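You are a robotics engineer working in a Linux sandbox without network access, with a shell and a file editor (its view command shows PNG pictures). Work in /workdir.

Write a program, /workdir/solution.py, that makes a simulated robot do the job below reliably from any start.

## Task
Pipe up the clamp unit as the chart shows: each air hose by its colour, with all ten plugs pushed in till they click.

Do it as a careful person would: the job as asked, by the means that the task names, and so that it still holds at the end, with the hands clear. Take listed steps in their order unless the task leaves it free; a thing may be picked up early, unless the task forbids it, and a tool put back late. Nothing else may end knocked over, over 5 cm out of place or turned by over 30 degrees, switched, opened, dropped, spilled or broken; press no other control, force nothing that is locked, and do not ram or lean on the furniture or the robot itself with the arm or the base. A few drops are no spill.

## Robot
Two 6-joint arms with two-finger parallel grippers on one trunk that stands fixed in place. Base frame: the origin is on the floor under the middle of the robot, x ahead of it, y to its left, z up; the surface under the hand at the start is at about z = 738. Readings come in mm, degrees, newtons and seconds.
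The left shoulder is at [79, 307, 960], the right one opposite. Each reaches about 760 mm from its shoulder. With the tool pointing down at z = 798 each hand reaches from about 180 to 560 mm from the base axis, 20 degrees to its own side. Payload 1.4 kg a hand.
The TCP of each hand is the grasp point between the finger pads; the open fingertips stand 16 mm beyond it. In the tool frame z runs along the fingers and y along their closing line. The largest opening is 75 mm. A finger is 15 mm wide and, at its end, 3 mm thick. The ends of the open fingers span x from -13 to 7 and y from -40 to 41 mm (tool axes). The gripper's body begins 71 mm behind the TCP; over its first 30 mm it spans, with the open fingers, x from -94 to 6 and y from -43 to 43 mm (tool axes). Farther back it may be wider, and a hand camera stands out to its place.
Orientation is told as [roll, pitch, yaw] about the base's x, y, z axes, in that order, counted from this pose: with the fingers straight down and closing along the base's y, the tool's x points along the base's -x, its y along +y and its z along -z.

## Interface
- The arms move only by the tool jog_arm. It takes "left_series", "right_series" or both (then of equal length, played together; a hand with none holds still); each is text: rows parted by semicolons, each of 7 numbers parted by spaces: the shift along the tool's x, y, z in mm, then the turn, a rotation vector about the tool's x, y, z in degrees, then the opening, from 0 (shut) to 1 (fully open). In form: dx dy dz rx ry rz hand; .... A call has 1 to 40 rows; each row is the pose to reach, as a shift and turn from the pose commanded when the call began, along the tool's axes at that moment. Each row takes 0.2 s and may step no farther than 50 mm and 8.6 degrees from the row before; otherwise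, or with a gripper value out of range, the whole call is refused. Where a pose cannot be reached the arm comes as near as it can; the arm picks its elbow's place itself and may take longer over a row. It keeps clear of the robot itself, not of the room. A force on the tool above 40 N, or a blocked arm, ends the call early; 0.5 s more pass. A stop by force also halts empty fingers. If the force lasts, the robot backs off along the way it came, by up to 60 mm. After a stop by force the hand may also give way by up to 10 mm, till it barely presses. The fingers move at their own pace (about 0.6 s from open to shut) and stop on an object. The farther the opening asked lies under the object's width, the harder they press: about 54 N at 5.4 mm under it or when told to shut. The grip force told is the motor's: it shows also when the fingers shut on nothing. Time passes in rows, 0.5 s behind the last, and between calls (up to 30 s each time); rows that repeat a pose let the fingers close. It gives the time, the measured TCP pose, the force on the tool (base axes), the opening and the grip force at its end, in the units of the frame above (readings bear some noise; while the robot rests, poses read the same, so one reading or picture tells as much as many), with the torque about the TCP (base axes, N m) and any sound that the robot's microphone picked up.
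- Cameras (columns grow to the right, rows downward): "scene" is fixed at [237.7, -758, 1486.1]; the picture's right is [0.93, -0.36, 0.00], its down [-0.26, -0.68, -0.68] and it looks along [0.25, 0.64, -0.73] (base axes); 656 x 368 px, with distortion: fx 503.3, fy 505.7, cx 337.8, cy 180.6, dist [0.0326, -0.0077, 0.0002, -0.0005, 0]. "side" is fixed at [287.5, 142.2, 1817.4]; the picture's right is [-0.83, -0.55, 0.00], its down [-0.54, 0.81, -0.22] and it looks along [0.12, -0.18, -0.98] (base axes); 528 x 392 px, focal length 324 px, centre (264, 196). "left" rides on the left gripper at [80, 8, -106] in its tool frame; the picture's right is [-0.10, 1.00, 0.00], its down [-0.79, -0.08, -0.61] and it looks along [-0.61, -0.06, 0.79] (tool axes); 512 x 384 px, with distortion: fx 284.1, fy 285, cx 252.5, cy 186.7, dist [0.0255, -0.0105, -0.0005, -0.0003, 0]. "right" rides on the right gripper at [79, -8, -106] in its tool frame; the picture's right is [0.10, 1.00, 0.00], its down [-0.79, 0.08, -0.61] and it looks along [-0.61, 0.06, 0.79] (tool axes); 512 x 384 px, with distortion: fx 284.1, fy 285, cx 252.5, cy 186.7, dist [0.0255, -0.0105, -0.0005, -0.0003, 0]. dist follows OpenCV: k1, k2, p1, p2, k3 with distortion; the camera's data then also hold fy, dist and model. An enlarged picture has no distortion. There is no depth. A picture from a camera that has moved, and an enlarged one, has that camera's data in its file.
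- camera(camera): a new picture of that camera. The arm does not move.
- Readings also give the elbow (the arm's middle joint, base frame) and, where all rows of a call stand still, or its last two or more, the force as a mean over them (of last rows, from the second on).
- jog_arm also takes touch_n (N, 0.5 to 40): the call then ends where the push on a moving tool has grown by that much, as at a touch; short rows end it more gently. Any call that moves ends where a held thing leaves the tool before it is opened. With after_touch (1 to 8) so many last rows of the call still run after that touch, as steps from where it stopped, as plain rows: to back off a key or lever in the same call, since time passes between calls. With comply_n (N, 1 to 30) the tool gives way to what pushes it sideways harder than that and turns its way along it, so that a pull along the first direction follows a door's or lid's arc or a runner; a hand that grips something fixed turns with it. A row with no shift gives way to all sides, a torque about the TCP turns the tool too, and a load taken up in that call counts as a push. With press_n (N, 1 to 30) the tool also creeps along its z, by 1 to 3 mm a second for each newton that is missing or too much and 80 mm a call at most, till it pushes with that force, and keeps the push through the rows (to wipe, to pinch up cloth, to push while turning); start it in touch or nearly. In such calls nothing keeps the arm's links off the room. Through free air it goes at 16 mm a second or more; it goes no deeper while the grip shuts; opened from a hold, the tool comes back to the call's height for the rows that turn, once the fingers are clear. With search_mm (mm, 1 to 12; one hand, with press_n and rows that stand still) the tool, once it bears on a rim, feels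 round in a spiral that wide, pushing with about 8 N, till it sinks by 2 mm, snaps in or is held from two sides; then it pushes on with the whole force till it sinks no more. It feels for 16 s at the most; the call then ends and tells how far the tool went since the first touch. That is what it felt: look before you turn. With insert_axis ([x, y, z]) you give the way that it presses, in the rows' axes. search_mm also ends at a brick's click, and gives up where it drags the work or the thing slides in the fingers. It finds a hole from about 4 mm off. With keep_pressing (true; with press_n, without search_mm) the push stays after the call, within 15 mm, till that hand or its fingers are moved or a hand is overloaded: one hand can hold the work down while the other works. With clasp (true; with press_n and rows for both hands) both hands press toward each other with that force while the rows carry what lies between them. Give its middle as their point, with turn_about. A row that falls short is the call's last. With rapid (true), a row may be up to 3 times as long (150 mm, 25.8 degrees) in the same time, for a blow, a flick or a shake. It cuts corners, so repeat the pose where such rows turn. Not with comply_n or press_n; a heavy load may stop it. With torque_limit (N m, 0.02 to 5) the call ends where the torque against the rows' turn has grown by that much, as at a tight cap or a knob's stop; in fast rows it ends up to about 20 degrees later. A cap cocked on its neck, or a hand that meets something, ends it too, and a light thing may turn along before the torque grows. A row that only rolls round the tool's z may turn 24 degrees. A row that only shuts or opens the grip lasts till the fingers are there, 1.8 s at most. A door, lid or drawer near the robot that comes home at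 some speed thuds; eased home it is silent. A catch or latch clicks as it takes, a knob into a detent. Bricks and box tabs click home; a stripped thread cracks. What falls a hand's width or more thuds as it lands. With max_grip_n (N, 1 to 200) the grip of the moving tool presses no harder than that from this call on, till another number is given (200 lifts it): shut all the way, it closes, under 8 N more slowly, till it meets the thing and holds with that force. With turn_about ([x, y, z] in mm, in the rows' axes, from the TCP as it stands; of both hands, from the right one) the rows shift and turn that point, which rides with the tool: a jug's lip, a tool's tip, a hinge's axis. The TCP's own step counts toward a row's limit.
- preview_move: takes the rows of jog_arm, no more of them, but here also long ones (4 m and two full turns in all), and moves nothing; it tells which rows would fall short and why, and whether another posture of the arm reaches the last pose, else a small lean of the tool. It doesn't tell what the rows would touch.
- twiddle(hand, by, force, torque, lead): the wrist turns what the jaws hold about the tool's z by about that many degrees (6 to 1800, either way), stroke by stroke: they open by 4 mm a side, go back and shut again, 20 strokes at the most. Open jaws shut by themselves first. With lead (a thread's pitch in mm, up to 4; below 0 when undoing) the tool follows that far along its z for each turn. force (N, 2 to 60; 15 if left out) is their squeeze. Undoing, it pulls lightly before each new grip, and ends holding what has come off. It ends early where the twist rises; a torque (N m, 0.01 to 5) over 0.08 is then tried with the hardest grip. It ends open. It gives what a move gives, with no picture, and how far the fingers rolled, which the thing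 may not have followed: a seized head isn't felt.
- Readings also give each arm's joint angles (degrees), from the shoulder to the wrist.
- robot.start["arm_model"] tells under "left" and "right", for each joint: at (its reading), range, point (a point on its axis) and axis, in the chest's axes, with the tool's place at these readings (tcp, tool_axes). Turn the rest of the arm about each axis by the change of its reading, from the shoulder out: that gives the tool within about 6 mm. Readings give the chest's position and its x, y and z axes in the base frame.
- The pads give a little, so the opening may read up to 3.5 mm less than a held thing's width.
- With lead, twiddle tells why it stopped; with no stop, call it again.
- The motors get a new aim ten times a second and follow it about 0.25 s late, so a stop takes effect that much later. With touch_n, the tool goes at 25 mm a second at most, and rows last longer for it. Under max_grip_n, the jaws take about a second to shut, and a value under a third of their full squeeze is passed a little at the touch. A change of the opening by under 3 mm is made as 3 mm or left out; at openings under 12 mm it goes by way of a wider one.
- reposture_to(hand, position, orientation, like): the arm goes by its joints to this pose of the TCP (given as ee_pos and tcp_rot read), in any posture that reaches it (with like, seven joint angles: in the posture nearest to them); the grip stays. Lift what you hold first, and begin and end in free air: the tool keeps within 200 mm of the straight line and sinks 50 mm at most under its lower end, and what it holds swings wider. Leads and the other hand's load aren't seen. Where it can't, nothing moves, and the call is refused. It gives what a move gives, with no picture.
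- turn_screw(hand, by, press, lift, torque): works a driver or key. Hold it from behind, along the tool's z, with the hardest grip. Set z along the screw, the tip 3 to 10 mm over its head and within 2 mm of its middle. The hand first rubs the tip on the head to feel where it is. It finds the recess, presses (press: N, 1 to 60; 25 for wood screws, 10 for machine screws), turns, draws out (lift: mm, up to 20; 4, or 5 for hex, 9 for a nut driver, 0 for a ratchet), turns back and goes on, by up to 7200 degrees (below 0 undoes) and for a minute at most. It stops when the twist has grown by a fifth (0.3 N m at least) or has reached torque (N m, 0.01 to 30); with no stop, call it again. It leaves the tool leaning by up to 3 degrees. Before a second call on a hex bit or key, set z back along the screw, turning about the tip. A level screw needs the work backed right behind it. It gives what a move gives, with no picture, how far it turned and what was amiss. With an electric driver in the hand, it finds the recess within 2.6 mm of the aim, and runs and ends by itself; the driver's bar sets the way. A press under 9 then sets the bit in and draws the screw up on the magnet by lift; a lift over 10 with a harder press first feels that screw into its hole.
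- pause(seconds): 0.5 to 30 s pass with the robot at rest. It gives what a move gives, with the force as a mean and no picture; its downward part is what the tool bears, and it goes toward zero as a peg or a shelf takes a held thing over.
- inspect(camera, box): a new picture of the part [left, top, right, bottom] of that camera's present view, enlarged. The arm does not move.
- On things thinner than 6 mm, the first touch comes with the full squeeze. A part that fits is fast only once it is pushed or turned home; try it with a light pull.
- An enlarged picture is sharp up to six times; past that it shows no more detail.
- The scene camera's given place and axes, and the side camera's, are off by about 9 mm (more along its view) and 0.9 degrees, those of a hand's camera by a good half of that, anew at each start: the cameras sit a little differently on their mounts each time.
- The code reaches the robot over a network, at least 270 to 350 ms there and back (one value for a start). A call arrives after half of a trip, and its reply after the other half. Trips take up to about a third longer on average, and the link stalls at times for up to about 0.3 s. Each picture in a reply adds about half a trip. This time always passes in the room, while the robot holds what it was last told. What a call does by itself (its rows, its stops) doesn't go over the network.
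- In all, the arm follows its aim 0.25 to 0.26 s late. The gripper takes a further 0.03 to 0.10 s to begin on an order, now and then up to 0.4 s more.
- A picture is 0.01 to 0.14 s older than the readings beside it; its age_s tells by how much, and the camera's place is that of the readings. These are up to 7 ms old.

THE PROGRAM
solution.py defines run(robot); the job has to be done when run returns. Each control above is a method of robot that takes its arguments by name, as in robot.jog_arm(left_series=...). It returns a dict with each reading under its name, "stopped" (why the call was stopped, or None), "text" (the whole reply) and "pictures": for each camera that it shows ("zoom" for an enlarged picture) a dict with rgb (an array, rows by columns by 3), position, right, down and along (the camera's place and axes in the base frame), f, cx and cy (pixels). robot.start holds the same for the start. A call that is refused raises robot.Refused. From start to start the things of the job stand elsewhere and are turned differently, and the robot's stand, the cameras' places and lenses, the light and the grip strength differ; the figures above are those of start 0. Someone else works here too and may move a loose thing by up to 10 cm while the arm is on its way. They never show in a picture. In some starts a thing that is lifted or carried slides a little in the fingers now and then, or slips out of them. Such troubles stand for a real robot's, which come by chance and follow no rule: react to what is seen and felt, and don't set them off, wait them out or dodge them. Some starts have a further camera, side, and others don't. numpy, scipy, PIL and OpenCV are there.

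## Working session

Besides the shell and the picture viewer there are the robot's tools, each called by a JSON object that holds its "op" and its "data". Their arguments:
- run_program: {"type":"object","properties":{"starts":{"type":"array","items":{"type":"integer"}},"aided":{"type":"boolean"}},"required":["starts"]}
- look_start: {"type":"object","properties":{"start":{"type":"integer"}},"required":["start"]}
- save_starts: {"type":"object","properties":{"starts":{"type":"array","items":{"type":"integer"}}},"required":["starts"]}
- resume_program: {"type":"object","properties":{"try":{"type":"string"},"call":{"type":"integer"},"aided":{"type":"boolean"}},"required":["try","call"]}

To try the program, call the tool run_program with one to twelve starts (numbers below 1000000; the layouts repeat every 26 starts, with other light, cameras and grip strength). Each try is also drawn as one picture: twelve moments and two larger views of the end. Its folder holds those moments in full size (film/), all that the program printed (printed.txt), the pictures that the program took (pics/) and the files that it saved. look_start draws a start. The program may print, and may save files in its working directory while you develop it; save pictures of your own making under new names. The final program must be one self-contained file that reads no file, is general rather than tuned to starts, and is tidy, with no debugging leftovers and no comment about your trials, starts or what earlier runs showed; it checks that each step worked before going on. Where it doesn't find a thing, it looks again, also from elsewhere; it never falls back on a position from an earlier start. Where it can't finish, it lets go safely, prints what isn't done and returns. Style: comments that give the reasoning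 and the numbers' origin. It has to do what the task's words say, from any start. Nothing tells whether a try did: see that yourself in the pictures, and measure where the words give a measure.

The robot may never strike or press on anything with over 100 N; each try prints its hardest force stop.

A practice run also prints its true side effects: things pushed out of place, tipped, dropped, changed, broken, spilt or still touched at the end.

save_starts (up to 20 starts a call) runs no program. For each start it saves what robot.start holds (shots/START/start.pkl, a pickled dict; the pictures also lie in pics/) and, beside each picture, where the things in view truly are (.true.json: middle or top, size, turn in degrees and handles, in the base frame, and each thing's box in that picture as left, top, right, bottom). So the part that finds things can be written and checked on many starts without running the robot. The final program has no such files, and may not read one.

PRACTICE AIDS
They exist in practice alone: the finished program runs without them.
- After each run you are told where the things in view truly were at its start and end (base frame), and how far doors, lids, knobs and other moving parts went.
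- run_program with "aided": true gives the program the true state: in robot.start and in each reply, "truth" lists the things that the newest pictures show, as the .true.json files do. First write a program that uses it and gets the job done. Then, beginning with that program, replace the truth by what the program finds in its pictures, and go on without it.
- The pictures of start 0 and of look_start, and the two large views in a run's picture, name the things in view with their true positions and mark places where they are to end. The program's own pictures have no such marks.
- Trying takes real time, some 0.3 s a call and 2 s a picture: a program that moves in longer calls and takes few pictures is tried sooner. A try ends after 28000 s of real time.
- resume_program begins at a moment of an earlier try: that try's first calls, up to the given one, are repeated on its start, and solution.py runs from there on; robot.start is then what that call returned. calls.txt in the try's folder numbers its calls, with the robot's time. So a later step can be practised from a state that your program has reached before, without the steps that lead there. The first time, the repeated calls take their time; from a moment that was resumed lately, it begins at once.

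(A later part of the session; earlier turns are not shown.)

{"op": "run_program", "data": {"starts": [633,634,635,636,637,638,639,640,641,642,643,644]}}

```text
start 633: the program ran to its end; ended at 1619 s after 695 calls; force stops 0; side effects: none; picture: runs/060_start633/film.png
truly, at the start (base frame, mm): black air hose middle [615.0, -140.0, 748.0]; black hose plug middle [647.0, 23.0, 751.0], turned -21.0 degrees; black hose plug middle [582.0, -303.0, 751.0], turned -25.0 degrees; blue air hose middle [672.0, -40.0, 748.0]; blue hose plug middle [706.0, 123.0, 751.0], turned -20.0 degrees; blue hose plug middle [639.0, -202.0, 751.0], turned -21.0 degrees; red air hose middle [673.0, -161.0, 748.0]; red hose plug middle [707.0, 2.0, 751.0], turned -22.0 degrees; red hose plug middle [639.0, -323.0, 751.0], turned -23.0 degrees; yellow air hose middle [738.0, -41.0, 748.0]; yellow hose plug middle [772.0, 122.0, 751.0], turned -18.0 degrees; yellow hose plug middle [703.0, -203.0, 751.0], turned -21.0 degrees; green air hose middle [745.0, -103.0, 748.0]; green hose plug middle [784.0, 58.0, 751.0], turned -23.0 degrees; green hose plug middle [705.0, -264.0, 751.0], turned -27.0 degrees; bronze element middle [632.0, 409.0, 764.0], turned -100.0 degrees
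truly, at the end (base frame, mm): black air hose middle [502.0, -76.0, 880.0]; black hose plug middle [546.0, -63.0, 789.0], turned -158.0 degrees; black hose plug middle [454.0, -83.0, 789.0], turned 168.0 degrees; blue air hose middle [529.0, 68.0, 871.0]; blue hose plug middle [569.0, 135.0, 789.0], turned -96.0 degrees; blue hose plug middle [470.0, 8.0, 789.0], turned 148.0 degrees; red air hose middle [512.0, -5.0, 877.0]; red hose plug middle [552.0, 37.0, 789.0], turned -168.0 degrees; red hose plug middle [462.0, -37.0, 789.0], turned 173.0 degrees; yellow air hose middle [482.0, -172.0, 877.0]; yellow hose plug middle [504.0, -229.0, 789.0], turned 66.0 degrees; yellow hose plug middle [446.0, -128.0, 789.0], turned 163.0 degrees; green air hose middle [470.0, -251.0, 872.0]; green hose plug middle [486.0, -327.0, 789.0], turned 81.0 degrees; green hose plug middle [438.0, -173.0, 789.0], turned 160.0 degrees
taking the black hose to port P with the right arm
taking the black hose to port OUT with the left arm
taking the red hose to port 2 with the right arm
taking the red hose to port CLAMP B with the left arm
drawing the green hose along with the right arm
shifting the blue hose with the right arm
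taking the blue hose to port 1 with the right arm
taking the blue hose to port CLAMP A with the left arm
shifting the yellow hose with the right arm
taking the yellow hose to port 3 with the right arm
shifting the yellow hose with the right arm
taking the yellow hose to port FEED A with the right arm
shifting the green hose with the right arm
taking the green hose to port 4 with the right arm
taking the green hose to port FEED B with the right arm
all ten plugs have clicked in

start 634: the program ran to its end; ended at 1744 s after 784 calls; force stops 0; side effects: none; picture: runs/060_start634/film.png
truly, at the start (base frame, mm): black air hose middle [617.0, -94.0, 750.0]; black hose plug middle [662.0, 65.0, 753.0], turned -23.0 degrees; black hose plug middle [572.0, -254.0, 753.0], turned 149.0 degrees; blue air hose middle [654.0, -167.0, 750.0]; blue hose plug middle [664.0, -1.0, 753.0], turned -5.0 degrees; blue hose plug middle [646.0, -333.0, 753.0], turned -3.0 degrees; red air hose middle [661.0, -92.0, 755.0]; red hose plug middle [718.0, 63.0, 753.0], turned -18.0 degrees; red hose plug middle [573.0, -230.0, 768.0], turned 95.0 degrees; yellow air hose middle [725.0, -51.0, 750.0]; yellow hose plug middle [756.0, 113.0, 753.0], turned -17.0 degrees; yellow hose plug middle [694.0, -214.0, 753.0], turned -20.0 degrees; green air hose middle [730.0, -208.0, 750.0]; green hose plug middle [765.0, -46.0, 753.0], turned -22.0 degrees; green hose plug middle [695.0, -370.0, 753.0], turned -25.0 degrees
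truly, at the end (base frame, mm): black air hose middle [518.0, -27.0, 882.0]; black hose plug middle [561.0, -19.0, 790.0], turned -177.0 degrees; black hose plug middle [468.0, -31.0, 790.0], turned 161.0 degrees; blue air hose middle [554.0, 114.0, 873.0]; blue hose plug middle [601.0, 178.0, 790.0], turned -111.0 degrees; blue hose plug middle [492.0, 58.0, 791.0], turned 157.0 degrees; red air hose middle [532.0, 48.0, 880.0]; red hose plug middle [575.0, 80.0, 791.0], turned 123.0 degrees; red hose plug middle [480.0, 14.0, 790.0], turned -146.0 degrees; yellow air hose middle [487.0, -127.0, 879.0]; yellow hose plug middle [507.0, -180.0, 790.0], turned 120.0 degrees; yellow hose plug middle [457.0, -75.0, 790.0], turned 132.0 degrees; green air hose middle [472.0, -198.0, 874.0]; green hose plug middle [481.0, -277.0, 790.0], turned 40.0 degrees; green hose plug middle [445.0, -120.0, 790.0], turned -166.0 degrees
drawing the green hose along with the right arm
shifting the red hose with the right arm
taking the blue hose to port 1 with the right arm
taking the blue hose to port CLAMP A with the left arm
taking the red hose to port 2 with the right arm
the red hose does not come up
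shifting the yellow hose with the right arm
taking the yellow hose to port 3 with the right arm
taking the yellow hose to port FEED A with the right arm
shifting the green hose with the right arm
taking the green hose to port 4 with the right arm
taking the green hose to port FEED B with the right arm
shifting the red hose with the right arm
taking the red hose to port 2 with the right arm
taking the red hose to port CLAMP B with the right arm
shifting the black hose with the right arm
taking the black hose to port P with the right arm
taking the black hose to port OUT with the right arm
all ten plugs have clicked in

start 635: the program ran to its end; ended at 1252 s after 608 calls; force stops 0; side effects: none; picture: runs/060_start635/film.png
truly, at the start (base frame, mm): black air hose middle [517.0, -222.0, 740.0]; black hose plug middle [529.0, -56.0, 743.0], turned -14.0 degrees; black hose plug middle [504.0, -387.0, 743.0], turned -18.0 degrees; blue air hose middle [564.0, -75.0, 740.0]; blue hose plug middle [593.0, 89.0, 743.0], turned 5.0 degrees; blue hose plug middle [536.0, -239.0, 743.0], turned 4.0 degrees; red air hose middle [563.0, -320.0, 740.0]; red hose plug middle [576.0, -154.0, 743.0], turned 0.0 degrees; red hose plug middle [549.0, -485.0, 743.0], turned -13.0 degrees; yellow air hose middle [613.0, -42.0, 747.0]; yellow hose plug middle [647.0, 119.0, 743.0], turned -113.0 degrees; yellow hose plug middle [555.0, -197.0, 749.0], turned -114.0 degrees; green air hose middle [621.0, -169.0, 740.0]; green hose plug middle [602.0, -4.0, 743.0], turned 30.0 degrees; green hose plug middle [638.0, -334.0, 743.0], turned 9.0 degrees; bronze element middle [508.0, 348.0, 757.0], turned -96.0 degrees
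truly, at the end (base frame, mm): black air hose middle [409.0, -147.0, 871.0]; black hose plug middle [454.0, -129.0, 781.0], turned -113.0 degrees; black hose plug middle [364.0, -154.0, 781.0], turned 138.0 degrees; blue air hose middle [425.0, 3.0, 864.0]; blue hose plug middle [374.0, -63.0, 781.0], turned -6.0 degrees; blue hose plug middle [464.0, 72.0, 781.0], turned 46.0 degrees; red air hose middle [415.0, -74.0, 870.0]; red hose plug middle [453.0, -28.0, 781.0], turned -119.0 degrees; red hose plug middle [369.0, -108.0, 781.0], turned 143.0 degrees; yellow air hose middle [399.0, -259.0, 867.0]; yellow hose plug middle [424.0, -296.0, 781.0], turned 166.0 degrees; yellow hose plug middle [359.0, -200.0, 781.0], turned 106.0 degrees; green air hose middle [384.0, -317.0, 865.0]; green hose plug middle [354.0, -246.0, 781.0], turned -40.0 degrees; green hose plug middle [413.0, -396.0, 781.0], turned -88.0 degrees
taking the yellow hose to port 3 with the right arm
taking the yellow hose to port FEED A with the right arm
taking the green hose to port FEED B with the right arm
taking the green hose to port 4 with the right arm
shifting the blue hose with the left arm
taking the black hose to port P with the right arm
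taking the black hose to port OUT with the left arm
taking the red hose to port 2 with the right arm
taking the red hose to port CLAMP B with the left arm
taking the blue hose to port 1 with the left arm
taking the blue hose to port CLAMP A with the left arm
all ten plugs have clicked in

start 636: the program ran to its end; ended at 1871 s after 838 calls; force stops 0; side effects: none; picture: runs/060_start636/film.png
truly, at the start (base frame, mm): black air hose middle [625.0, 26.0, 754.0]; black hose plug middle [620.0, 192.0, 757.0], turned -8.0 degrees; black hose plug middle [630.0, -140.0, 757.0], turned -12.0 degrees; blue air hose middle [665.0, 159.0, 754.0]; blue hose plug middle [676.0, 325.0, 757.0], turned -13.0 degrees; blue hose plug middle [654.0, -6.0, 757.0], turned -14.0 degrees; red air hose middle [694.0, -10.0, 754.0]; red hose plug middle [684.0, 156.0, 757.0], turned 2.0 degrees; red hose plug middle [714.0, -175.0, 757.0], turned 14.0 degrees; yellow air hose middle [718.0, 206.0, 754.0]; yellow hose plug middle [717.0, 372.0, 757.0], turned 0.0 degrees; yellow hose plug middle [723.0, 40.0, 757.0], turned 8.0 degrees; green air hose middle [731.0, 92.0, 754.0]; green hose plug middle [732.0, 257.0, 757.0], turned -2.0 degrees; green hose plug middle [747.0, -73.0, 757.0], turned 16.0 degrees; bronze element middle [538.0, 610.0, 770.0], turned -89.0 degrees
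truly, at the end (base frame, mm): black air hose middle [501.0, 112.0, 886.0]; black hose plug middle [457.0, 94.0, 795.0], turned -76.0 degrees; black hose plug middle [544.0, 131.0, 795.0], turned 112.0 degrees; blue air hose middle [491.0, 265.0, 878.0]; blue hose plug middle [529.0, 330.0, 795.0], turned 131.0 degrees; blue hose plug middle [456.0, 186.0, 795.0], turned -77.0 degrees; red air hose middle [496.0, 185.0, 884.0]; red hose plug middle [531.0, 230.0, 795.0], turned -144.0 degrees; red hose plug middle [456.0, 140.0, 795.0], turned -156.0 degrees; yellow air hose middle [498.0, 10.0, 884.0]; yellow hose plug middle [458.0, 48.0, 795.0], turned 15.0 degrees; yellow hose plug middle [534.0, -40.0, 795.0], turned -51.0 degrees; green air hose middle [505.0, -64.0, 878.0]; green hose plug middle [459.0, 2.0, 795.0], turned 4.0 degrees; green hose plug middle [536.0, -140.0, 795.0], turned -51.0 degrees
shifting the black hose with the left arm
taking the black hose to port P with the left arm
taking the black hose to port OUT with the left arm
shifting the yellow hose with the left arm
taking the yellow hose to port 3 with the left arm
taking the yellow hose to port FEED A with the right arm
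drawing the red hose along with the right arm
shifting the red hose with the left arm
the fingers do not get round the red plug
drawing the green hose along with the left arm
taking the green hose to port 4 with the left arm
taking the green hose to port FEED B with the right arm
drawing the red hose along with the right arm
shifting the red hose with the right arm
taking the red hose to port 2 with the left arm
taking the red hose to port CLAMP B with the left arm
shifting the blue hose with the left arm
taking the blue hose to port 1 with the left arm
taking the blue hose to port CLAMP A with the left arm
all ten plugs have clicked in

start 637: the program ran to its end; ended at 1278 s after 616 calls; force stops 0; side effects: none; picture: runs/060_start637/film.png
truly, at the start (base frame, mm): black air hose middle [508.0, -297.0, 735.0]; black hose plug middle [546.0, -136.0, 738.0], turned -23.0 degrees; black hose plug middle [470.0, -459.0, 738.0], turned -26.0 degrees; blue air hose middle [560.0, -179.0, 735.0]; blue hose plug middle [584.0, -15.0, 738.0], turned -17.0 degrees; blue hose plug middle [536.0, -344.0, 738.0], turned -18.0 degrees; red air hose middle [599.0, -318.0, 735.0]; red hose plug middle [622.0, -154.0, 738.0], turned -18.0 degrees; red hose plug middle [575.0, -482.0, 738.0], turned -19.0 degrees; yellow air hose middle [657.0, -220.0, 735.0]; yellow hose plug middle [695.0, -58.0, 738.0], turned -8.0 degrees; yellow hose plug middle [620.0, -382.0, 738.0], turned 0.0 degrees; green air hose middle [658.0, -302.0, 735.0]; green hose plug middle [705.0, -143.0, 738.0], turned -16.0 degrees; green hose plug middle [620.0, -464.0, 738.0], turned -10.0 degrees; bronze element middle [580.0, 264.0, 751.0], turned -103.0 degrees
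truly, at the end (base frame, mm): black air hose middle [508.0, -297.0, 735.0]; black hose plug middle [546.0, -136.0, 738.0], turned -23.0 degrees; black hose plug middle [470.0, -459.0, 738.0], turned -26.0 degrees; blue air hose middle [560.0, -179.0, 735.0]; blue hose plug middle [584.0, -15.0, 738.0], turned -17.0 degrees; blue hose plug middle [536.0, -344.0, 738.0], turned -18.0 degrees; red air hose middle [599.0, -318.0, 735.0]; red hose plug middle [622.0, -154.0, 738.0], turned -18.0 degrees; red hose plug middle [575.0, -482.0, 738.0], turned -19.0 degrees; yellow air hose middle [657.0, -220.0, 735.0]; yellow hose plug middle [695.0, -58.0, 738.0], turned -8.0 degrees; yellow hose plug middle [620.0, -382.0, 738.0], turned 0.0 degrees; green air hose middle [658.0, -302.0, 735.0]; green hose plug middle [705.0, -143.0, 738.0], turned -16.0 degrees; green hose plug middle [620.0, -464.0, 738.0], turned -10.0 degrees
taking the yellow hose to port 3 with the right arm
the yellow plug is not seen where it was
taking the black hose to port P with the right arm
the black plug is not seen where it was
taking the yellow hose to port 3 with the right arm
the yellow plug is not seen where it was
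taking the black hose to port P with the right arm
the fingers do not hold the black plug: they are 0.0 mm apart
taking the yellow hose to port 3 with the right arm
the yellow plug cannot be taken as it lies
taking the black hose to port P with the right arm
the black plug is not seen where it was
taking the yellow hose to port 3 with the right arm
the fingers do not get round the yellow plug
taking the black hose to port P with the right arm
the fingers do not hold the black plug: they are 0.0 mm apart
taking the yellow hose to port 3 with the right arm
the yellow plug cannot be taken as it lies
taking the black hose to port P with the right arm
the fingers do not hold the black plug: they are 0.0 mm apart
taking the black hose to port P with the right arm
the fingers do not hold the black plug: they are 0.0 mm apart
taking the yellow hose to port 3 with the right arm
the yellow plug is not seen where it was
taking the red hose to port 2 with the right arm
the fingers do not hold the red plug: they are 0.0 mm apart
taking the red hose to port 2 with the right arm
the red plug is not seen where it was
drawing the yellow hose along with the right arm
shifting the yellow hose with the right arm
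the yellow plug is not seen where it was
taking the black hose to port P with the right arm
the black plug is not seen where it was
taking the blue hose to port 1 with the right arm
the blue plug is not seen where it was
taking the black hose to port P with the right arm
the fingers do not get round the black plug
taking the blue hose to port 1 with the right arm
the fingers do not get round the blue plug
taking the yellow hose to port 3 with the right arm
the yellow plug is not seen where it was
taking the red hose to port 2 with the right arm
the fingers do not get round the red plug
taking the red hose to port 2 with the right arm
the fingers do not get round the red plug
shifting the black hose with the right arm
the fingers have missed the black hose
not done: black into OUT, black into P, red into CLAMP B, red into 2, blue into CLAMP A, blue into 1, yellow into FEED A, yellow into 3, green into FEED B, green into 4

start 638: the program ran to its end; ended at 1447 s after 689 calls; force stops 0; side effects: none; picture: runs/060_start638/film.png
truly, at the start (base frame, mm): black air hose middle [405.0, 3.0, 751.0]; black hose plug middle [307.0, 132.0, 745.0], turned -45.0 degrees; black hose plug middle [466.0, -149.0, 740.0], turned -74.0 degrees; blue air hose middle [427.0, 87.0, 736.0]; blue hose plug middle [377.0, 245.0, 739.0], turned 22.0 degrees; blue hose plug middle [463.0, -75.0, 739.0], turned 14.0 degrees; red air hose middle [507.0, 33.0, 739.0]; red hose plug middle [578.0, 181.0, 740.0], turned -122.0 degrees; red hose plug middle [487.0, -129.0, 740.0], turned -101.0 degrees; yellow air hose middle [495.0, 95.0, 736.0]; yellow hose plug middle [455.0, 256.0, 739.0], turned 19.0 degrees; yellow hose plug middle [526.0, -68.0,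 739.0], turned 19.0 degrees; green air hose middle [541.0, -88.0, 736.0]; green hose plug middle [563.0, 76.0, 739.0], turned -17.0 degrees; green hose plug middle [518.0, -253.0, 739.0], turned -21.0 degrees; bronze element middle [303.0, 542.0, 753.0], turned -84.0 degrees
truly, at the end (base frame, mm): black air hose middle [307.0, 51.0, 868.0]; black hose plug middle [352.0, 65.0, 777.0], turned -143.0 degrees; black hose plug middle [270.0, 20.0, 777.0], turned -84.0 degrees; blue air hose middle [296.0, 194.0, 859.0]; blue hose plug middle [260.0, 113.0, 777.0], turned -80.0 degrees; blue hose plug middle [319.0, 262.0, 777.0], turned 25.0 degrees; red air hose middle [289.0, 120.0, 865.0]; red hose plug middle [330.0, 163.0, 777.0], turned 175.0 degrees; red hose plug middle [265.0, 66.0, 777.0], turned -42.0 degrees; yellow air hose middle [317.0, -50.0, 864.0]; yellow hose plug middle [359.0, -105.0, 777.0], turned 103.0 degrees; yellow hose plug middle [274.0, -25.0, 777.0], turned -69.0 degrees; green air hose middle [334.0, -144.0, 858.0]; green hose plug middle [369.0, -205.0, 777.0], turned 126.0 degrees; green hose plug middle [280.0, -71.0, 777.0], turned -107.0 degrees; bronze element middle [303.0, 542.0, 753.0], turned -84.0 degrees
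taking the blue hose to port 1 with the left arm
shifting the blue hose with the right arm
taking the blue hose to port CLAMP A with the left arm
the blue plug cannot be taken as it lies
taking the blue hose to port CLAMP A with the left arm
the blue plug cannot be taken as it lies
taking the blue hose to port CLAMP A with the right arm
the blue hose holds the hand back
the blue hose holds the hand back
the blue hose holds the hand back
the blue plug does not go into port CLAMP A
taking the blue hose to port CLAMP A with the left arm
taking the red hose to port 2 with the right arm
taking the red hose to port CLAMP B with the right arm
taking the black hose to port P with the right arm
taking the black hose to port OUT with the left arm
taking the yellow hose to port 3 with the right arm
taking the yellow hose to port FEED A with the right arm
taking the green hose to port 4 with the right arm
taking the green hose to port FEED B with the right arm
the green hose holds the hand back
all ten plugs have clicked in

start 639: the program ran to its end; ended at 1700 s after 777 calls; force stops 1, the hardest at 48 N; side effects: none; picture: runs/060_start639/film.png
truly, at the start (base frame, mm): black air hose middle [469.0, 33.0, 737.0]; black hose plug middle [389.0, 178.0, 744.0], turned 122.0 degrees; black hose plug middle [529.0, -121.0, 740.0], turned 27.0 degrees; blue air hose middle [476.0, 134.0, 736.0]; blue hose plug middle [419.0, 290.0, 740.0], turned 24.0 degrees; blue hose plug middle [539.0, -19.0, 740.0], turned 36.0 degrees; red air hose middle [539.0, 50.0, 736.0]; red hose plug middle [514.0, 214.0, 740.0], turned -1.0 degrees; red hose plug middle [565.0, -114.0, 740.0], turned -2.0 degrees; yellow air hose middle [551.0, 154.0, 736.0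]; yellow hose plug middle [525.0, 318.0, 740.0], turned 16.0 degrees; yellow hose plug middle [570.0, -11.0, 740.0], turned 13.0 degrees; green air hose middle [592.0, -1.0, 736.0]; green hose plug middle [591.0, 165.0, 740.0], turned -1.0 degrees; green hose plug middle [588.0, -167.0, 740.0], turned -4.0 degrees; hose chart middle [735.0, 181.0, 865.0], turned -79.0 degrees
truly, at the end (base frame, mm): black air hose middle [342.0, 73.0, 868.0]; black hose plug middle [382.0, 90.0, 777.0], turned -140.0 degrees; black hose plug middle [304.0, 39.0, 777.0], turned -98.0 degrees; blue air hose middle [313.0, 208.0, 859.0]; blue hose plug middle [332.0, 284.0, 777.0], turned -104.0 degrees; blue hose plug middle [286.0, 129.0, 777.0], turned -134.0 degrees; red air hose middle [324.0, 138.0, 866.0]; red hose plug middle [351.0, 185.0, 777.0], turned -167.0 degrees; red hose plug middle [294.0, 83.0, 777.0], turned -103.0 degrees; yellow air hose middle [361.0, -29.0, 864.0]; yellow hose plug middle [403.0, -79.0, 777.0], turned -171.0 degrees; yellow hose plug middle [312.0, -7.0, 777.0], turned -104.0 degrees; green air hose middle [379.0, -112.0, 860.0]; green hose plug middle [321.0, -52.0, 777.0], turned 71.0 degrees; green hose plug middle [422.0, -177.0, 777.0], turned -118.0 degrees
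taking the blue hose to port 1 with the right arm
the fingers do not hold the blue plug: they are 0.0 mm apart
the fingers do not hold the blue plug: they are 0.0 mm apart
taking the blue hose to port 1 with the right arm
taking the blue hose to port CLAMP A with the left arm
taking the red hose to port 2 with the right arm
taking the red hose to port CLAMP B with the right arm
taking the black hose to port P with the right arm
taking the black hose to port OUT with the left arm
shifting the yellow hose with the left arm
taking the yellow hose to port 3 with the right arm
taking the yellow hose to port FEED A with the left arm
taking the green hose to port 4 with the right arm
the fingers do not get round the green plug
shifting the green hose with the left arm
taking the green hose to port 4 with the right arm
taking the green hose to port FEED B with the right arm
all ten plugs have clicked in

start 640: the program ran to its end; ended at 1408 s after 656 calls; force stops 0; side effects: none; picture: runs/060_start640/film.png
truly, at the start (base frame, mm): black air hose middle [551.0, -28.0, 740.0]; black hose plug middle [512.0, 133.0, 743.0], turned 24.0 degrees; black hose plug middle [591.0, -190.0, 743.0], turned 27.0 degrees; blue air hose middle [553.0, 66.0, 740.0]; blue hose plug middle [518.0, 229.0, 743.0], turned 13.0 degrees; blue hose plug middle [600.0, -93.0, 743.0], turned 26.0 degrees; red air hose middle [604.0, -4.0, 740.0]; red hose plug middle [579.0, 160.0, 743.0], turned -2.0 degrees; red hose plug middle [629.0, -168.0, 743.0], turned -2.0 degrees; yellow air hose middle [625.0, 182.0, 741.0]; yellow hose plug middle [546.0, 328.0, 744.0], turned -153.0 degrees; yellow hose plug middle [716.0, 43.0, 745.0], turned 34.0 degrees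; green air hose middle [695.0, -12.0, 743.0]; green hose plug middle [674.0, 153.0, 744.0], turned 2.0 degrees; green hose plug middle [718.0, -176.0, 743.0], turned -169.0 degrees; bronze element middle [347.0, 503.0, 757.0], turned -77.0 degrees
truly, at the end (base frame, mm): black air hose middle [415.0, 16.0, 872.0]; black hose plug middle [454.0, 36.0, 781.0], turned -146.0 degrees; black hose plug middle [377.0, -19.0, 781.0], turned -106.0 degrees; blue air hose middle [380.0, 149.0, 865.0]; blue hose plug middle [356.0, 71.0, 781.0], turned 38.0 degrees; blue hose plug middle [397.0, 228.0, 781.0], turned 30.0 degrees; red air hose middle [399.0, 76.0, 870.0]; red hose plug middle [367.0, 26.0, 781.0], turned 6.0 degrees; red hose plug middle [420.0, 130.0, 781.0], turned 5.0 degrees; yellow air hose middle [440.0, -103.0, 870.0]; yellow hose plug middle [387.0, -63.0, 781.0], turned -54.0 degrees; yellow hose plug middle [481.0, -133.0, 781.0], turned 57.0 degrees; green air hose middle [451.0, -170.0, 866.0]; green hose plug middle [503.0, -230.0, 781.0], turned 159.0 degrees; green hose plug middle [398.0, -108.0, 781.0], turned 143.0 degrees; bronze element middle [347.0, 503.0, 757.0], turned -77.0 degrees
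drawing the green hose along with the left arm
taking the blue hose to port 1 with the left arm
taking the blue hose to port CLAMP A with the left arm
taking the red hose to port 2 with the left arm
taking the red hose to port CLAMP B with the left arm
taking the black hose to port P with the right arm
taking the black hose to port OUT with the left arm
shifting the green hose with the right arm
taking the green hose to port 4 with the right arm
taking the green hose to port FEED B with the right arm
taking the yellow hose to port 3 with the left arm
taking the yellow hose to port FEED A with the left arm
all ten plugs have clicked in

start 641: the program ran to its end; ended at 1896 s after 890 calls; force stops 0; side effects: none; picture: runs/060_start641/film.png
truly, at the start (base frame, mm): black air hose middle [448.0, -80.0, 745.0]; black hose plug middle [474.0, 84.0, 748.0], turned -18.0 degrees; black hose plug middle [420.0, -244.0, 748.0], turned -23.0 degrees; blue air hose middle [486.0, 6.0, 745.0]; blue hose plug middle [514.0, 170.0, 748.0], turned 39.0 degrees; blue hose plug middle [458.0, -157.0, 748.0], turned 6.0 degrees; red air hose middle [499.0, -49.0, 746.0]; red hose plug middle [494.0, 117.0, 748.0], turned -86.0 degrees; red hose plug middle [490.0, -214.0, 748.0], turned 6.0 degrees; yellow air hose middle [541.0, 86.0, 745.0]; yellow hose plug middle [542.0, 252.0, 748.0], turned -4.0 degrees; yellow hose plug middle [539.0, -80.0, 748.0], turned -6.0 degrees; green air hose middle [593.0, -64.0, 745.0]; green hose plug middle [625.0, 99.0, 748.0], turned -20.0 degrees; green hose plug middle [562.0, -227.0, 748.0], turned -24.0 degrees; bronze element middle [467.0, 505.0, 761.0], turned -99.0 degrees
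truly, at the end (base frame, mm): black air hose middle [345.0, 10.0, 876.0]; black hose plug middle [300.0, 10.0, 786.0], turned -105.0 degrees; black hose plug middle [392.0, 30.0, 786.0], turned 58.0 degrees; blue air hose middle [376.0, 155.0, 863.0]; blue hose plug middle [410.0, 230.0, 785.0], turned -1.0 degrees; blue hose plug middle [314.0, 100.0, 785.0], turned 12.0 degrees; red air hose middle [356.0, 81.0, 872.0]; red hose plug middle [307.0, 55.0, 785.0], turned -70.0 degrees; red hose plug middle [395.0, 131.0, 786.0], turned 50.0 degrees; yellow air hose middle [321.0, -95.0, 874.0]; yellow hose plug middle [293.0, -36.0, 785.0], turned -111.0 degrees; yellow hose plug middle [354.0, -135.0, 786.0], turned 45.0 degrees; green air hose middle [322.0, -151.0, 867.0]; green hose plug middle [339.0, -234.0, 785.0], turned 96.0 degrees; green hose plug middle [286.0, -82.0, 785.0], turned -63.0 degrees
taking the green hose to port 4 with the right arm
the green plug did not click in port 4
taking the green hose to port FEED B with the right arm
taking the yellow hose to port 3 with the left arm
taking the yellow hose to port FEED A with the left arm
the fingers do not get round the yellow plug
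shifting the yellow hose with the right arm
taking the yellow hose to port FEED A with the left arm
taking the black hose to port P with the left arm
taking the black hose to port OUT with the right arm
taking the red hose to port 2 with the left arm
taking the red hose to port CLAMP B with the left arm
shifting the blue hose with the right arm
taking the blue hose to port 1 with the left arm
the blue plug cannot be set in as it is held
taking the blue hose to port 1 with the left arm
taking the blue hose to port CLAMP A with the left arm
the fingers do not get round the blue plug
shifting the blue hose with the right arm
taking the blue hose to port CLAMP A with the right arm
the fingers do not get round the blue plug
taking the blue hose to port CLAMP A with the left arm
the blue plug cannot be taken as it lies
taking the blue hose to port CLAMP A with the right arm
the blue plug is not seen where it was
taking the blue hose to port CLAMP A with the right arm
the blue plug is not seen where it was
taking the blue hose to port CLAMP A with the right arm
the fingers do not get round the blue plug
taking the blue hose to port CLAMP A with the right arm
the fingers do not get round the blue plug
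taking the blue hose to port CLAMP A with the right arm
the fingers do not get round the blue plug
taking the blue hose to port CLAMP A with the left arm
the blue plug cannot be taken as it lies
beginning the blue hose afresh
taking the blue hose to port 1 with the left arm
taking the blue hose to port CLAMP A with the left arm
all ten plugs have clicked in

start 642: the program ran to its end; ended at 1573 s after 727 calls; force stops 0; side effects: none; picture: runs/060_start642/film.png
truly, at the start (base frame, mm): black air hose middle [462.0, 13.0, 746.0]; black hose plug middle [421.0, 174.0, 749.0], turned 23.0 degrees; black hose plug middle [489.0, -150.0, 749.0], turned 12.0 degrees; blue air hose middle [463.0, 132.0, 746.0]; blue hose plug middle [426.0, 294.0, 749.0], turned 11.0 degrees; blue hose plug middle [498.0, -30.0, 749.0], turned 14.0 degrees; red air hose middle [500.0, 67.0, 746.0]; red hose plug middle [482.0, 232.0, 749.0], turned -4.0 degrees; red hose plug middle [518.0, -98.0, 749.0], turned -5.0 degrees; yellow air hose middle [545.0, 118.0, 746.0]; yellow hose plug middle [533.0, 284.0, 749.0], turned -2.0 degrees; yellow hose plug middle [558.0, -47.0, 749.0], turned -5.0 degrees; green air hose middle [570.0, 192.0, 746.0]; green hose plug middle [539.0, 355.0, 749.0], turned 1.0 degrees; green hose plug middle [601.0, 29.0, 749.0], turned -2.0 degrees; bronze element middle [297.0, 571.0, 762.0], turned -81.0 degrees
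truly, at the end (base frame, mm): black air hose middle [329.0, 80.0, 877.0]; black hose plug middle [370.0, 97.0, 786.0], turned -143.0 degrees; black hose plug middle [290.0, 48.0, 786.0], turned -88.0 degrees; blue air hose middle [294.0, 218.0, 869.0]; blue hose plug middle [327.0, 292.0, 786.0], turned -147.0 degrees; blue hose plug middle [275.0, 139.0, 786.0], turned -72.0 degrees; red air hose middle [312.0, 146.0, 876.0]; red hose plug middle [343.0, 193.0, 787.0], turned -140.0 degrees; red hose plug middle [282.0, 93.0, 786.0], turned -123.0 degrees; yellow air hose middle [340.0, -22.0, 874.0]; yellow hose plug middle [385.0, -73.0, 786.0], turned 129.0 degrees; yellow hose plug middle [297.0, 3.0, 786.0], turned -93.0 degrees; green air hose middle [360.0, -100.0, 869.0]; green hose plug middle [401.0, -172.0, 786.0], turned 96.0 degrees; green hose plug middle [304.0, -43.0, 786.0], turned -96.0 degrees; bronze element middle [297.0, 571.0, 762.0], turned -81.0 degrees
shifting the blue hose with the right arm
taking the blue hose to port 1 with the right arm
shifting the blue hose with the left arm
taking the blue hose to port CLAMP A with the left arm
taking the red hose to port 2 with the right arm
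taking the red hose to port CLAMP B with the right arm
taking the black hose to port P with the right arm
taking the black hose to port OUT with the right arm
shifting the yellow hose with the left arm
taking the yellow hose to port 3 with the right arm
taking the yellow hose to port FEED A with the right arm
shifting the green hose with the left arm
taking the green hose to port 4 with the right arm
taking the green hose to port FEED B with the right arm
all ten plugs have clicked in

start 643: the program ran to its end; ended at 1410 s after 667 calls; force stops 0; side effects: none; picture: runs/060_start643/film.png
truly, at the start (base frame, mm): black air hose middle [389.0, 6.0, 737.0]; black hose plug middle [368.0, 170.0, 740.0], turned -2.0 degrees; black hose plug middle [409.0, -159.0, 740.0], turned -6.0 degrees; blue air hose middle [401.0, 69.0, 737.0]; blue hose plug middle [378.0, 233.0, 740.0], turned -1.0 degrees; blue hose plug middle [424.0, -95.0, 740.0], turned -2.0 degrees; red air hose middle [452.0, -35.0, 737.0]; red hose plug middle [451.0, 131.0, 740.0], turned -9.0 degrees; red hose plug middle [452.0, -201.0, 740.0], turned -9.0 degrees; yellow air hose middle [483.0, 111.0, 737.0]; yellow hose plug middle [477.0, 276.0, 740.0], turned 10.0 degrees; yellow hose plug middle [485.0, -55.0, 740.0], turned 2.0 degrees; green air hose middle [527.0, -26.0, 739.0]; green hose plug middle [521.0, 140.0, 740.0], turned -176.0 degrees; green hose plug middle [532.0, -192.0, 740.0], turned -3.0 degrees; bronze element middle [238.0, 540.0, 753.0], turned -81.0 degrees
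truly, at the end (base frame, mm): black air hose middle [268.0, 49.0, 868.0]; black hose plug middle [227.0, 17.0, 777.0], turned 103.0 degrees; black hose plug middle [308.0, 65.0, 777.0], turned -57.0 degrees; blue air hose middle [237.0, 185.0, 861.0]; blue hose plug middle [266.0, 261.0, 777.0], turned -104.0 degrees; blue hose plug middle [214.0, 108.0, 777.0], turned -61.0 degrees; red air hose middle [245.0, 118.0, 866.0]; red hose plug middle [281.0, 162.0, 777.0], turned 172.0 degrees; red hose plug middle [220.0, 63.0, 777.0], turned -67.0 degrees; yellow air hose middle [277.0, -50.0, 863.0]; yellow hose plug middle [322.0, -105.0, 777.0], turned 163.0 degrees; yellow hose plug middle [234.0, -28.0, 777.0], turned -80.0 degrees; green air hose middle [295.0, -133.0, 860.0]; green hose plug middle [336.0, -203.0, 777.0], turned 40.0 degrees; green hose plug middle [241.0, -74.0, 777.0], turned -24.0 degrees; bronze element middle [238.0, 540.0, 753.0], turned -81.0 degrees
taking the blue hose to port 1 with the right arm
the blue hose does not come up
taking the blue hose to port 1 with the right arm
taking the blue hose to port CLAMP A with the left arm
taking the red hose to port 2 with the right arm
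taking the red hose to port CLAMP B with the right arm
taking the black hose to port P with the right arm
the black hose does not come up
taking the black hose to port P with the right arm
taking the black hose to port OUT with the left arm
taking the yellow hose to port 3 with the right arm
taking the yellow hose to port FEED A with the left arm
taking the green hose to port 4 with the right arm
taking the green hose to port FEED B with the right arm
all ten plugs have clicked in

start 644: the program ran to its end; ended at 1274 s after 595 calls; force stops 0; side effects: none; picture: runs/060_start644/film.png
truly, at the start (base frame, mm): black air hose middle [464.0, -47.0, 745.0]; black hose plug middle [475.0, 119.0, 748.0], turned -13.0 degrees; black hose plug middle [453.0, -213.0, 748.0], turned -17.0 degrees; blue air hose middle [510.0, 46.0, 745.0]; blue hose plug middle [533.0, 210.0, 748.0], turned 6.0 degrees; blue hose plug middle [498.0, -120.0, 748.0], turned -6.0 degrees; red air hose middle [575.0, -67.0, 752.0]; red hose plug middle [627.0, 90.0, 749.0], turned -102.0 degrees; red hose plug middle [500.0, -214.0, 748.0], turned -120.0 degrees; yellow air hose middle [540.0, 44.0, 747.0]; yellow hose plug middle [472.0, 195.0, 749.0], turned -61.0 degrees; yellow hose plug middle [588.0, -115.0, 748.0], turned -172.0 degrees; green air hose middle [601.0, -158.0, 745.0]; green hose plug middle [590.0, 8.0, 748.0], turned 22.0 degrees; green hose plug middle [611.0, -324.0, 748.0], turned 6.0 degrees
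truly, at the end (base frame, mm): black air hose middle [347.0, 32.0, 876.0]; black hose plug middle [392.0, 37.0, 785.0], turned 176.0 degrees; black hose plug middle [303.0, 6.0, 786.0], turned -90.0 degrees; blue air hose middle [359.0, 163.0, 868.0]; blue hose plug middle [308.0, 98.0, 785.0], turned -67.0 degrees; blue hose plug middle [390.0, 237.0, 786.0], turned 120.0 degrees; red air hose middle [346.0, 98.0, 875.0]; red hose plug middle [385.0, 137.0, 785.0], turned -95.0 degrees; red hose plug middle [306.0, 52.0, 786.0], turned -78.0 degrees; yellow air hose middle [339.0, -71.0, 873.0]; yellow hose plug middle [371.0, -132.0, 785.0], turned 98.0 degrees; yellow hose plug middle [301.0, -39.0, 785.0], turned -75.0 degrees; green air hose middle [341.0, -154.0, 869.0]; green hose plug middle [366.0, -232.0, 785.0], turned 61.0 degrees; green hose plug middle [298.0, -86.0, 786.0], turned -79.0 degrees
taking the red hose to port 2 with the right arm
taking the red hose to port CLAMP B with the left arm
taking the black hose to port P with the right arm
taking the black hose to port OUT with the right arm
taking the yellow hose to port 3 with the right arm
taking the yellow hose to port FEED A with the right arm
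taking the blue hose to port 1 with the left arm
taking the blue hose to port CLAMP A with the left arm
taking the green hose to port 4 with the right arm
taking the green hose to port FEED B with the right arm
all ten plugs have clicked in
```

```bash
cd /workdir; ls runs/060_start637 runs/060_start637/pics | head -60; head -60 runs/060_start637/calls.txt | cut -c1-110; cat src/c_view.py
```

```text
runs/060_start637:
calls.txt
film
film.png
pics
printed.txt
solution.py

runs/060_start637/pics:
000_left.json
000_left.png
000_right.json
000_right.png
000_scene.json
000_scene.png
000_side.json
000_side.png
008_zoom.json
008_zoom.png
012_zoom.json
012_zoom.png
016_zoom.json
016_zoom.png
020_zoom.json
020_zoom.png
024_zoom.json
024_zoom.png
027_zoom.json
027_zoom.png
033_zoom.json
033_zoom.png
037_zoom.json
037_zoom.png
041_zoom.json
041_zoom.png
044_zoom.json
044_zoom.png
051_zoom.json
051_zoom.png
055_zoom.json
055_zoom.png
059_zoom.json
059_zoom.png
063_zoom.json
063_zoom.png
067_zoom.json
067_zoom.png
071_zoom.json
071_zoom.png
074_zoom.json
074_zoom.png
078_zoom.json
078_zoom.png
082_zoom.json
082_zoom.png
086_zoom.json
086_zoom.png
087_zoom.json
087_zoom.png
088_zoom.json
1 0.9 s reposture_to
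2 2.0 s reposture_to
3 3.1 s reposture_to
4 6.0 s jog_arm
5 7.1 s reposture_to
6 9.8 s jog_arm
7 10.1 s inspect
8 11.6 s reposture_to
9 14.7 s jog_arm
10 15.1 s inspect
11 17.0 s reposture_to
12 19.6 s jog_arm
13 20.0 s inspect
14 21.5 s reposture_to
15 25.8 s jog_arm
16 26.1 s inspect
17 27.4 s reposture_to
18 31.7 s jog_arm
19 32.1 s inspect
20 33.5 s reposture_to
21 36.6 s jog_arm
22 37.0 s inspect
23 38.3 s reposture_to
24 47.7 s jog_arm
25 50.0 s jog_arm
26 50.4 s inspect
27 51.8 s reposture_to
28 54.3 s jog_arm
29 54.8 s inspect
30 56.3 s reposture_to
31 62.2 s jog_arm
32 62.6 s inspect
33 63.8 s reposture_to
34 66.9 s jog_arm
35 67.3 s inspect
36 68.6 s reposture_to
37 72.3 s jog_arm
38 73.5 s reposture_to
39 77.0 s jog_arm
40 77.3 s inspect
41 79.0 s reposture_to
42 82.2 s jog_arm
43 82.6 s inspect
44 84.0 s reposture_to
45 86.4 s jog_arm
46 86.8 s inspect
47 88.2 s reposture_to
48 91.9 s jog_arm
49 92.3 s inspect
50 93.7 s reposture_to
51 97.7 s jog_arm
52 98.0 s inspect
53 99.5 s reposture_to
54 106.8 s jog_arm
55 107.2 s inspect
56 108.6 s reposture_to
57 111.3 s jog_arm
58 111.7 s inspect
59 113.1 s reposture_to
60 115.5 s jog_arm
# ---------------------------------------------------------------------------
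# Pictures, and finding the unit in them.
# ---------------------------------------------------------------------------
class View:
    """An undistorted picture with its camera: place p and axes R (right, down, along)."""

    def __init__(self, rgb, f, centre, p, R):
        self.rgb, self.f, self.centre, self.p, self.R = rgb, f, np.asarray(centre, float), p, R
        self.tints = {}

    def smooth(self):
        return blur(self.rgb, 0.7)

    def moved(self, p, R):
        return View(self.rgb, self.f, self.centre, p, R)

    def project(self, points):
        local = (points - self.p) @ self.R
        return self.centre + self.f * local[..., :2] / np.maximum(local[..., 2:], 1.0)

    def ray(self, pixel):
        offset = (np.asarray(pixel, float) - self.centre) / self.f
        return unit(offset @ self.R[:, :2].T + self.R[:, 2])

    def shows(self, pixel, margin=0):
        size = np.array(self.rgb.shape[1::-1]) - 1
        return np.all((pixel >= margin) & (pixel <= size - margin), -1)

    def top_view(self, image, centre, half, step):
        """The image as seen from straight above on the level plane through centre."""
        xs, ys = (np.arange(-round(h / step), round(h / step) + 1) * step for h in half)
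        points = np.stack(np.broadcast_arrays(xs[:, None], ys, 0.0), -1) + centre
        pixels = self.project(points)
        return lookup(image, pixels), points, self.shows(pixels)


class Camera:
    """Takes enlarged pictures, which come without distortion. As made, it is posed in the base frame."""

    def __init__(self, robot, name):
        picture = robot.start["pictures"].get(name) or robot.camera(camera=name)["pictures"][name]
        self.robot, self.name = robot, name
        self.size = np.array(picture["rgb"].shape[1::-1], float)
        self.f, self.centre = picture["f"], [picture["cx"], picture["cy"]]
        self.p = np.array(picture["position"], float)
        self.R = turn(turn_vector(np.column_stack([picture["right"], picture["down"], picture["along"]])))
        self.marks_seen = 0                         # how many of the unit's marks a fixed camera is posed on

    def photo(self, target=None, span=None):
        """The whole picture, or the part that shows span mm round the target, which may be many points."""
        box = np.r_[0, 0, self.size]
        if target is not None:
            depth = max(np.mean((target - self.p) @ self.R[:, 2]), 50)
            pixels = View(None, self.f, self.centre, self.p, self.R).project(np.atleast_2d(target))
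            size = self.size * np.clip(max((np.ptp(pixels, 0) + span * self.f / depth) / self.size), 1 / 6, 1)
            corner = np.clip((pixels.min(0) + pixels.max(0) - size) / 2, 0, self.size - size)
            box = np.r_[corner, corner + size]
        picture = self.robot.inspect(camera=self.name, box=[int(round(b)) for b in box])["pictures"]["zoom"]
        return View(np.ascontiguousarray(picture["rgb"]), picture["f"],
                    [picture["cx"] - 0.5, picture["cy"] - 0.5], self.p, self.R)


def lookup(image, pixels):
    """Bilinear samples of an image at an array of pixel places of any shape."""
    flat = pixels.reshape(-1, 2).astype(np.float32)
    padded = np.resize(flat, (len(flat) // 256 + 1, 256, 2))    # remap wants a small 2D map
    values = cv2.remap(image, padded, None, cv2.INTER_LINEAR, borderMode=cv2.BORDER_REPLICATE)
    return values.reshape(-1, *image.shape[2:])[:len(flat)].reshape(pixels.shape[:-1] + image.shape[2:])


def blur(image, sigma):
    return cv2.GaussianBlur(image.astype(np.float32), (0, 0), sigma)


def disc(radius):
    size = 2 * max(1, int(round(radius))) + 1
    return cv2.getStructuringElement(cv2.MORPH_ELLIPSE, (size, size))


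def find_marks(view, reach):
    """Labels and port holes within reach mm of where the view expects them: points, pixels."""
    step = 0.5
    grey = view.rgb.min(2).astype(np.float32)
    marks = [(np.array(c, float), np.array(h, float), False) for c, h in LABELS]
    marks += [(port_top(name), np.full(2, HOLE_RADIUS), True) for name in PORTS]
    points, pixels = [], []
    for centre, half, is_hole in marks:
        sight = view.p - centre
        if unit(sight)[2] < 0.25 or not view.shows(view.project(centre + np.outer([1, -1], [*half, 0])), 6).all():
            continue
        border = np.round(half) + (2 if is_hole else 3)
        x, y = np.meshgrid(*(np.arange(-b, b + step, step) for b in border), indexing="ij")
        patch = view.top_view(grey, centre, border + reach, step)[0]
        if is_hole:
            pattern = np.clip((np.hypot(x, y) - HOLE_RADIUS) / step + 0.5, 0, 1)
        else:                                       # wipe out the writing, leaving a white box
            pattern = np.clip(np.minimum(half[0] - abs(x), half[1] - abs(y)) / step + 0.5, 0, 1)
            patch = cv2.morphologyEx(patch, cv2.MORPH_CLOSE, disc(2 / step))
        pattern = blur(pattern, max(0.6, 0.6 * norm(sight) / view.f / step))
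        match = cv2.matchTemplate(patch, pattern, cv2.TM_CCOEFF_NORMED)
        i, j = np.unravel_index(match.argmax(), match.shape)
        if match[i, j] < 0.75 or min(i, j) == 0 or max(i, j) == len(match) - 1:
            continue
        shift = np.array([i + vertex(*match[i - 1:i + 2, j]), j + vertex(*match[i, j - 1:j + 2])]) * step - reach
        points.append(centre)
        pixels.append(view.project(centre + [*shift, 0]))
    return np.reshape(points, (-1, 3)), np.reshape(pixels, (-1, 2))


def vertex(before, peak, after):
    """Offset of the top of a parabola through three neighbouring samples."""
    return 0.5 * (after - before) / np.maximum(2 * peak - before - after, 1e-9)


def resect(view, points, pixels):
    """Move the camera so that the points fall on the pixels. Gives the view and each miss in mm.

    The camera's height and tilt are known to some 15 mm and 4 degrees even before calibration."""
    scale = norm(points - view.p)[:, None] / view.f

    def posed(x):
        return view.moved(view.p + x[:3], turn(x[3:]) @ view.R)

    def residual(x):
        return np.r_[((posed(x).project(points) - pixels) * scale).ravel(), x / [60, 60, 30, 8, 8, 20]]

    fit = least_squares(residual, np.zeros(6), loss="soft_l1", max_nfev=30)
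    return posed(fit.x), norm(fit.fun[:-6].reshape(-1, 2))


def sight_marks(view, reach):
    """The view posed on the marks that it shows within reach mm, with their points and pixels; or None."""
    for reach in (reach, 4, 2):
        points, pixels = find_marks(view, reach)
        if len(points) < 5:
            return None
        view, miss = resect(view, points, pixels)
    good = miss < 0.4 + 0.4 * norm(points - view.p) / view.f
    return (view, points[good], pixels[good]) if good.sum() >= 5 else None


def line_up(view):
    """The view turned by up to 4 degrees so that it expects its labels where it shows bright boxes.

    The manifold's labels look alike, so the four best ways are given."""
    grey = blur(view.rgb.min(2), 0.5)
    rim = np.array([(x, y, 0) for x in (-1, 0, 1) for y in (-1, 0, 1) if x or y])
    shifts = np.transpose(grid(*2 * [np.linspace(-0.07, 0.07, 101) * view.f]))
    merit = -(norm(shifts) / (0.02 * view.f)) ** 2
    for centre, half in LABELS:
        inside, outside = (lookup(grey, view.project(centre + rim * np.add([*half, 0], margin)) + shifts[:, None])
                           for margin in (-1.5, 3))
        merit += np.clip(np.percentile(inside - outside, 25, axis=1), 0, 60)
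    for _ in range(4):
        shift = shifts[merit.argmax()]
        merit[norm(shifts - shift) < 0.012 * view.f] = -np.inf
        right, down = np.degrees(shift / view.f)
        yield view.moved(view.p, view.R @ turn([down, -right, 0]))


def find_unit(view, table):
    """The same view posed in the unit's frame, or None. It comes posed in the base frame.

    Dark signs on white are picked out in a top view. Each pair of them is tried as a pair
    of the unit's labels, and the best guesses are checked on label edges and port holes."""
    step = 1.5
    grey = view.rgb.min(2).astype(np.float32)
    top, places, seen = view.top_view(grey, np.array([450, 0, table + BLOCK_TOP]), (380, 750), step)
    wiped = cv2.morphologyEx(top, cv2.MORPH_CLOSE, disc(4.5 / step))
    white = blur(wiped, 3 / step)
    signs = (blur(wiped - top, 3 / step) + 0.5 * (white - blur(wiped, 10 / step))) * white * seen
    peaks = np.argwhere((signs == cv2.dilate(signs, disc(12 / step))) & (signs > 0))
    peaks = peaks[np.argsort(-signs[tuple(peaks.T)])[:90]]
    if len(peaks) < 4:
        return None
    spots = places[tuple(peaks.T)]
    found = spots[:, 0] + 1j * spots[:, 1]           # complex numbers make turning a product
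    labels = np.array([centre for centre, _ in LABELS[:10]])
    model = labels[:, 0] + 1j * labels[:, 1]
    guesses = []
    for a, b in ((0, 2), (1, 3), (2, 4), (0, 4), (0, 6), (4, 7), (5, 6), (7, 8), (6, 7)):
        factor = (found[None] - found[:, None]) / (model[b] - model[a])
        i, j = np.nonzero((abs(abs(factor) - 1) < 0.2) & (abs(np.angle(factor)) < 1.35))
        guesses.append(found[i, None] + factor[i, j, None] * (model - model[a]))
    guesses = np.concatenate(guesses)
    gaps = abs(guesses[:, :, None] - found)
    best, best_count = None, 7                       # eight marks do not line up by chance
    for k in np.argsort(-np.exp(-(gaps.min(2) / 8) ** 2).sum(1))[:12]:
        hit = gaps[k].min(1) < 12
        factor = (guesses[k, 0] - guesses[k, 4]) / (model[0] - model[4])
        origin = guesses[k, 2] - factor * model[2]
        back = about(2, -np.angle(factor))
        posed = view.moved(back @ (view.p - [origin.real, origin.imag, table]), back @ view.R)
        posed = resect(posed, labels[hit], view.project(spots[gaps[k].argmin(1)[hit]]))[0]
        sighting = sight_marks(posed, 8)
        if sighting and len(sighting[1]) > best_count:
            best, best_count = sighting[0], len(sighting[1])
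        if best_count >= 16:
            break
    return best
```

```bash
cd /workdir; sed -n 1,110p src/e_arm.py
```

```text
# ---------------------------------------------------------------------------
# An arm: its calibration and its motion.
# ---------------------------------------------------------------------------
class Trouble(Exception):
    """A step did not work out; the caller looks again and tries another way."""


class Caught(Trouble):
    """The hand is held fast or has run into something: it had better let go than try again."""


class Calibration:
    """Ties an arm's joint readings and its camera to the unit's frame.

    The spreads and the droop below come from one common fit to many such calibrations."""

    # What is fitted, each with its spread: the unit's place and turn, the joints' zeros,
    # and the camera's shift and turn on its mount.
    SPREAD = np.r_[300, 300, 15, 0.3, 0.25, 60, 0.01, 0.2, 0.25, 2.2, 1.4, 1.8, 4.5, 4.5, 4.5, 0.3, 0.4, 0.1]
    MIDDLE, LEAN = np.array([350.0, 0, 738]), turn([0, 1, 0])      # the table, as the readings have it
    DROOP_PER_TORQUE = np.array([0, 0.035, 0.025, 0.05, 0.25, 0])
    SLACK = np.array([0, 0.32, 0.06, 0.29, 0.08, 0])               # taken up by the arm's weight
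    PLAY = np.array([0.19, 0.09, 0.12, 0.28, 0.3, 0.21])           # left to chance at each stop

    def __init__(self, sign, camera_place, camera_axes):
        self.sign, self.nominal = sign, (camera_place, camera_axes)
        self.sightings = []
        self.use(np.zeros(len(self.SPREAD)))

    def use(self, x):
        self.x = x
        self.origin, self.axes = self.MIDDLE + x[:3], self.LEAN @ turn([*x[3:5], 0]) @ turn(x[5] * UP)
        self.camera_place = self.nominal[0] + x[12:15]
        self.camera_axes = turn(x[15:18]) @ self.nominal[1]

    def place_unit(self, in_base, in_unit):
        """Set the unit's place roughly from one view that is posed in both frames."""
        axes = in_base.R @ in_unit.R.T
        sight = axes @ -in_unit.p
        origin = in_base.p + sight * (self.MIDDLE[2] - in_base.p[2]) / sight[2]
        self.use(np.r_[origin - self.MIDDLE, 0, 0, np.degrees(np.arctan2(axes[1, 0], axes[0, 0])), self.x[6:]])

    def joint_error(self, q):
        torque = gravity_torque(self.sign, q)
        return self.x[6:12] + self.DROOP_PER_TORQUE * torque + self.SLACK * np.tanh(torque / 0.2)

    def to_unit(self, points):
        return (points - self.origin) @ self.axes

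    def shoulder(self):
        return self.to_unit(BASE_AXIS * [1, self.sign, 1])

    def tool(self, q):
        p, R, _, _ = forward(self.sign, q + self.joint_error(q))
        return self.to_unit(p), self.axes.T @ R

    def camera(self, q):
        p, R = self.tool(q)
        return p + R @ self.camera_place, R @ self.camera_axes

    def joints(self, p, R):
        """The readings at which the tool truly has this pose."""
        q = inverse(self.sign, p @ self.axes.T + self.origin, self.axes @ R)
        return q - self.joint_error(q - self.x[6:12])

    def add(self, q, view, points, pixels):
        """Take in that these points of the unit were seen at these pixels, and fit anew."""
        # A mark is found to 0.15 pixels; the play of the joints moves all marks of a view together.
        nudged = np.array([view.moved(*self.camera(q + nudge)).project(points).ravel()
                           for nudge in [np.zeros(6), *np.diag(self.PLAY)]])
        play = nudged[1:] - nudged[0]
        weight = np.linalg.inv(np.linalg.cholesky(0.15 ** 2 * np.eye(pixels.size) + play.T @ play))
        self.sightings.append((q, view, points, pixels, weight))
        self.fit()
        errors = [norm(miss).mean() for miss in self.misses()]
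        if len(errors) > 4 and max(errors) > 8:     # play accounts for 4 pixels at most: the marks were mixed up
            del self.sightings[int(np.argmax(errors))]
            self.fit()

    def misses(self):
        cameras = self.camera(np.array([sighting[0] for sighting in self.sightings]))
        return [view.moved(p, R).project(marks) - seen
                for (_, view, marks, seen, _), p, R in zip(self.sightings, *cameras)]

    def fit(self):
        def residual(x):
            self.use(x)
            weighted = [sighting[-1] @ miss.ravel() for sighting, miss in zip(self.sightings, self.misses())]
            return np.concatenate([*weighted, x / self.SPREAD])

        x = least_squares(residual, self.x, x_scale=self.SPREAD, max_nfev=10).x
        self.use(least_squares(residual, x, x_scale=self.SPREAD, loss="soft_l1", f_scale=2.5, max_nfev=15).x)


# Measured on the arms: a joint's torque in N m for each degree that the command leads it, the
# leads at which friction lets it turn backwards and forwards, and how exactly it then stops.
STIFFNESS = np.radians([80, 80, 80, 10, 10, 10])
LEADS = np.array([[-0.3, -1.65, -1.1, -0.95, -0.8, -0.7], [0.3, 1.2, 0.65, 1.05, 0.95, 0.7]])
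SCATTER = np.array([0.1, 0.2, 0.25, 0.2, 0.15, 0.15])
MOST_LOAD = np.array([1.5, 1.5, 2, 5, 5, 3])        # the leads that hold out against some 5 N at the fingertips
RUN_UP = 0.8                                        # a joint that breaks loose jumps by about half of this
FULL_OPENING = 75.0


class Arm:
    """Drives one arm by joint angles and keeps track of the pose last commanded."""

    def __init__(self, robot, side, sounds):
        self.robot, self.side, self.sounds = robot, side, sounds
        self.sign = 1 if side == "right" else -1
```

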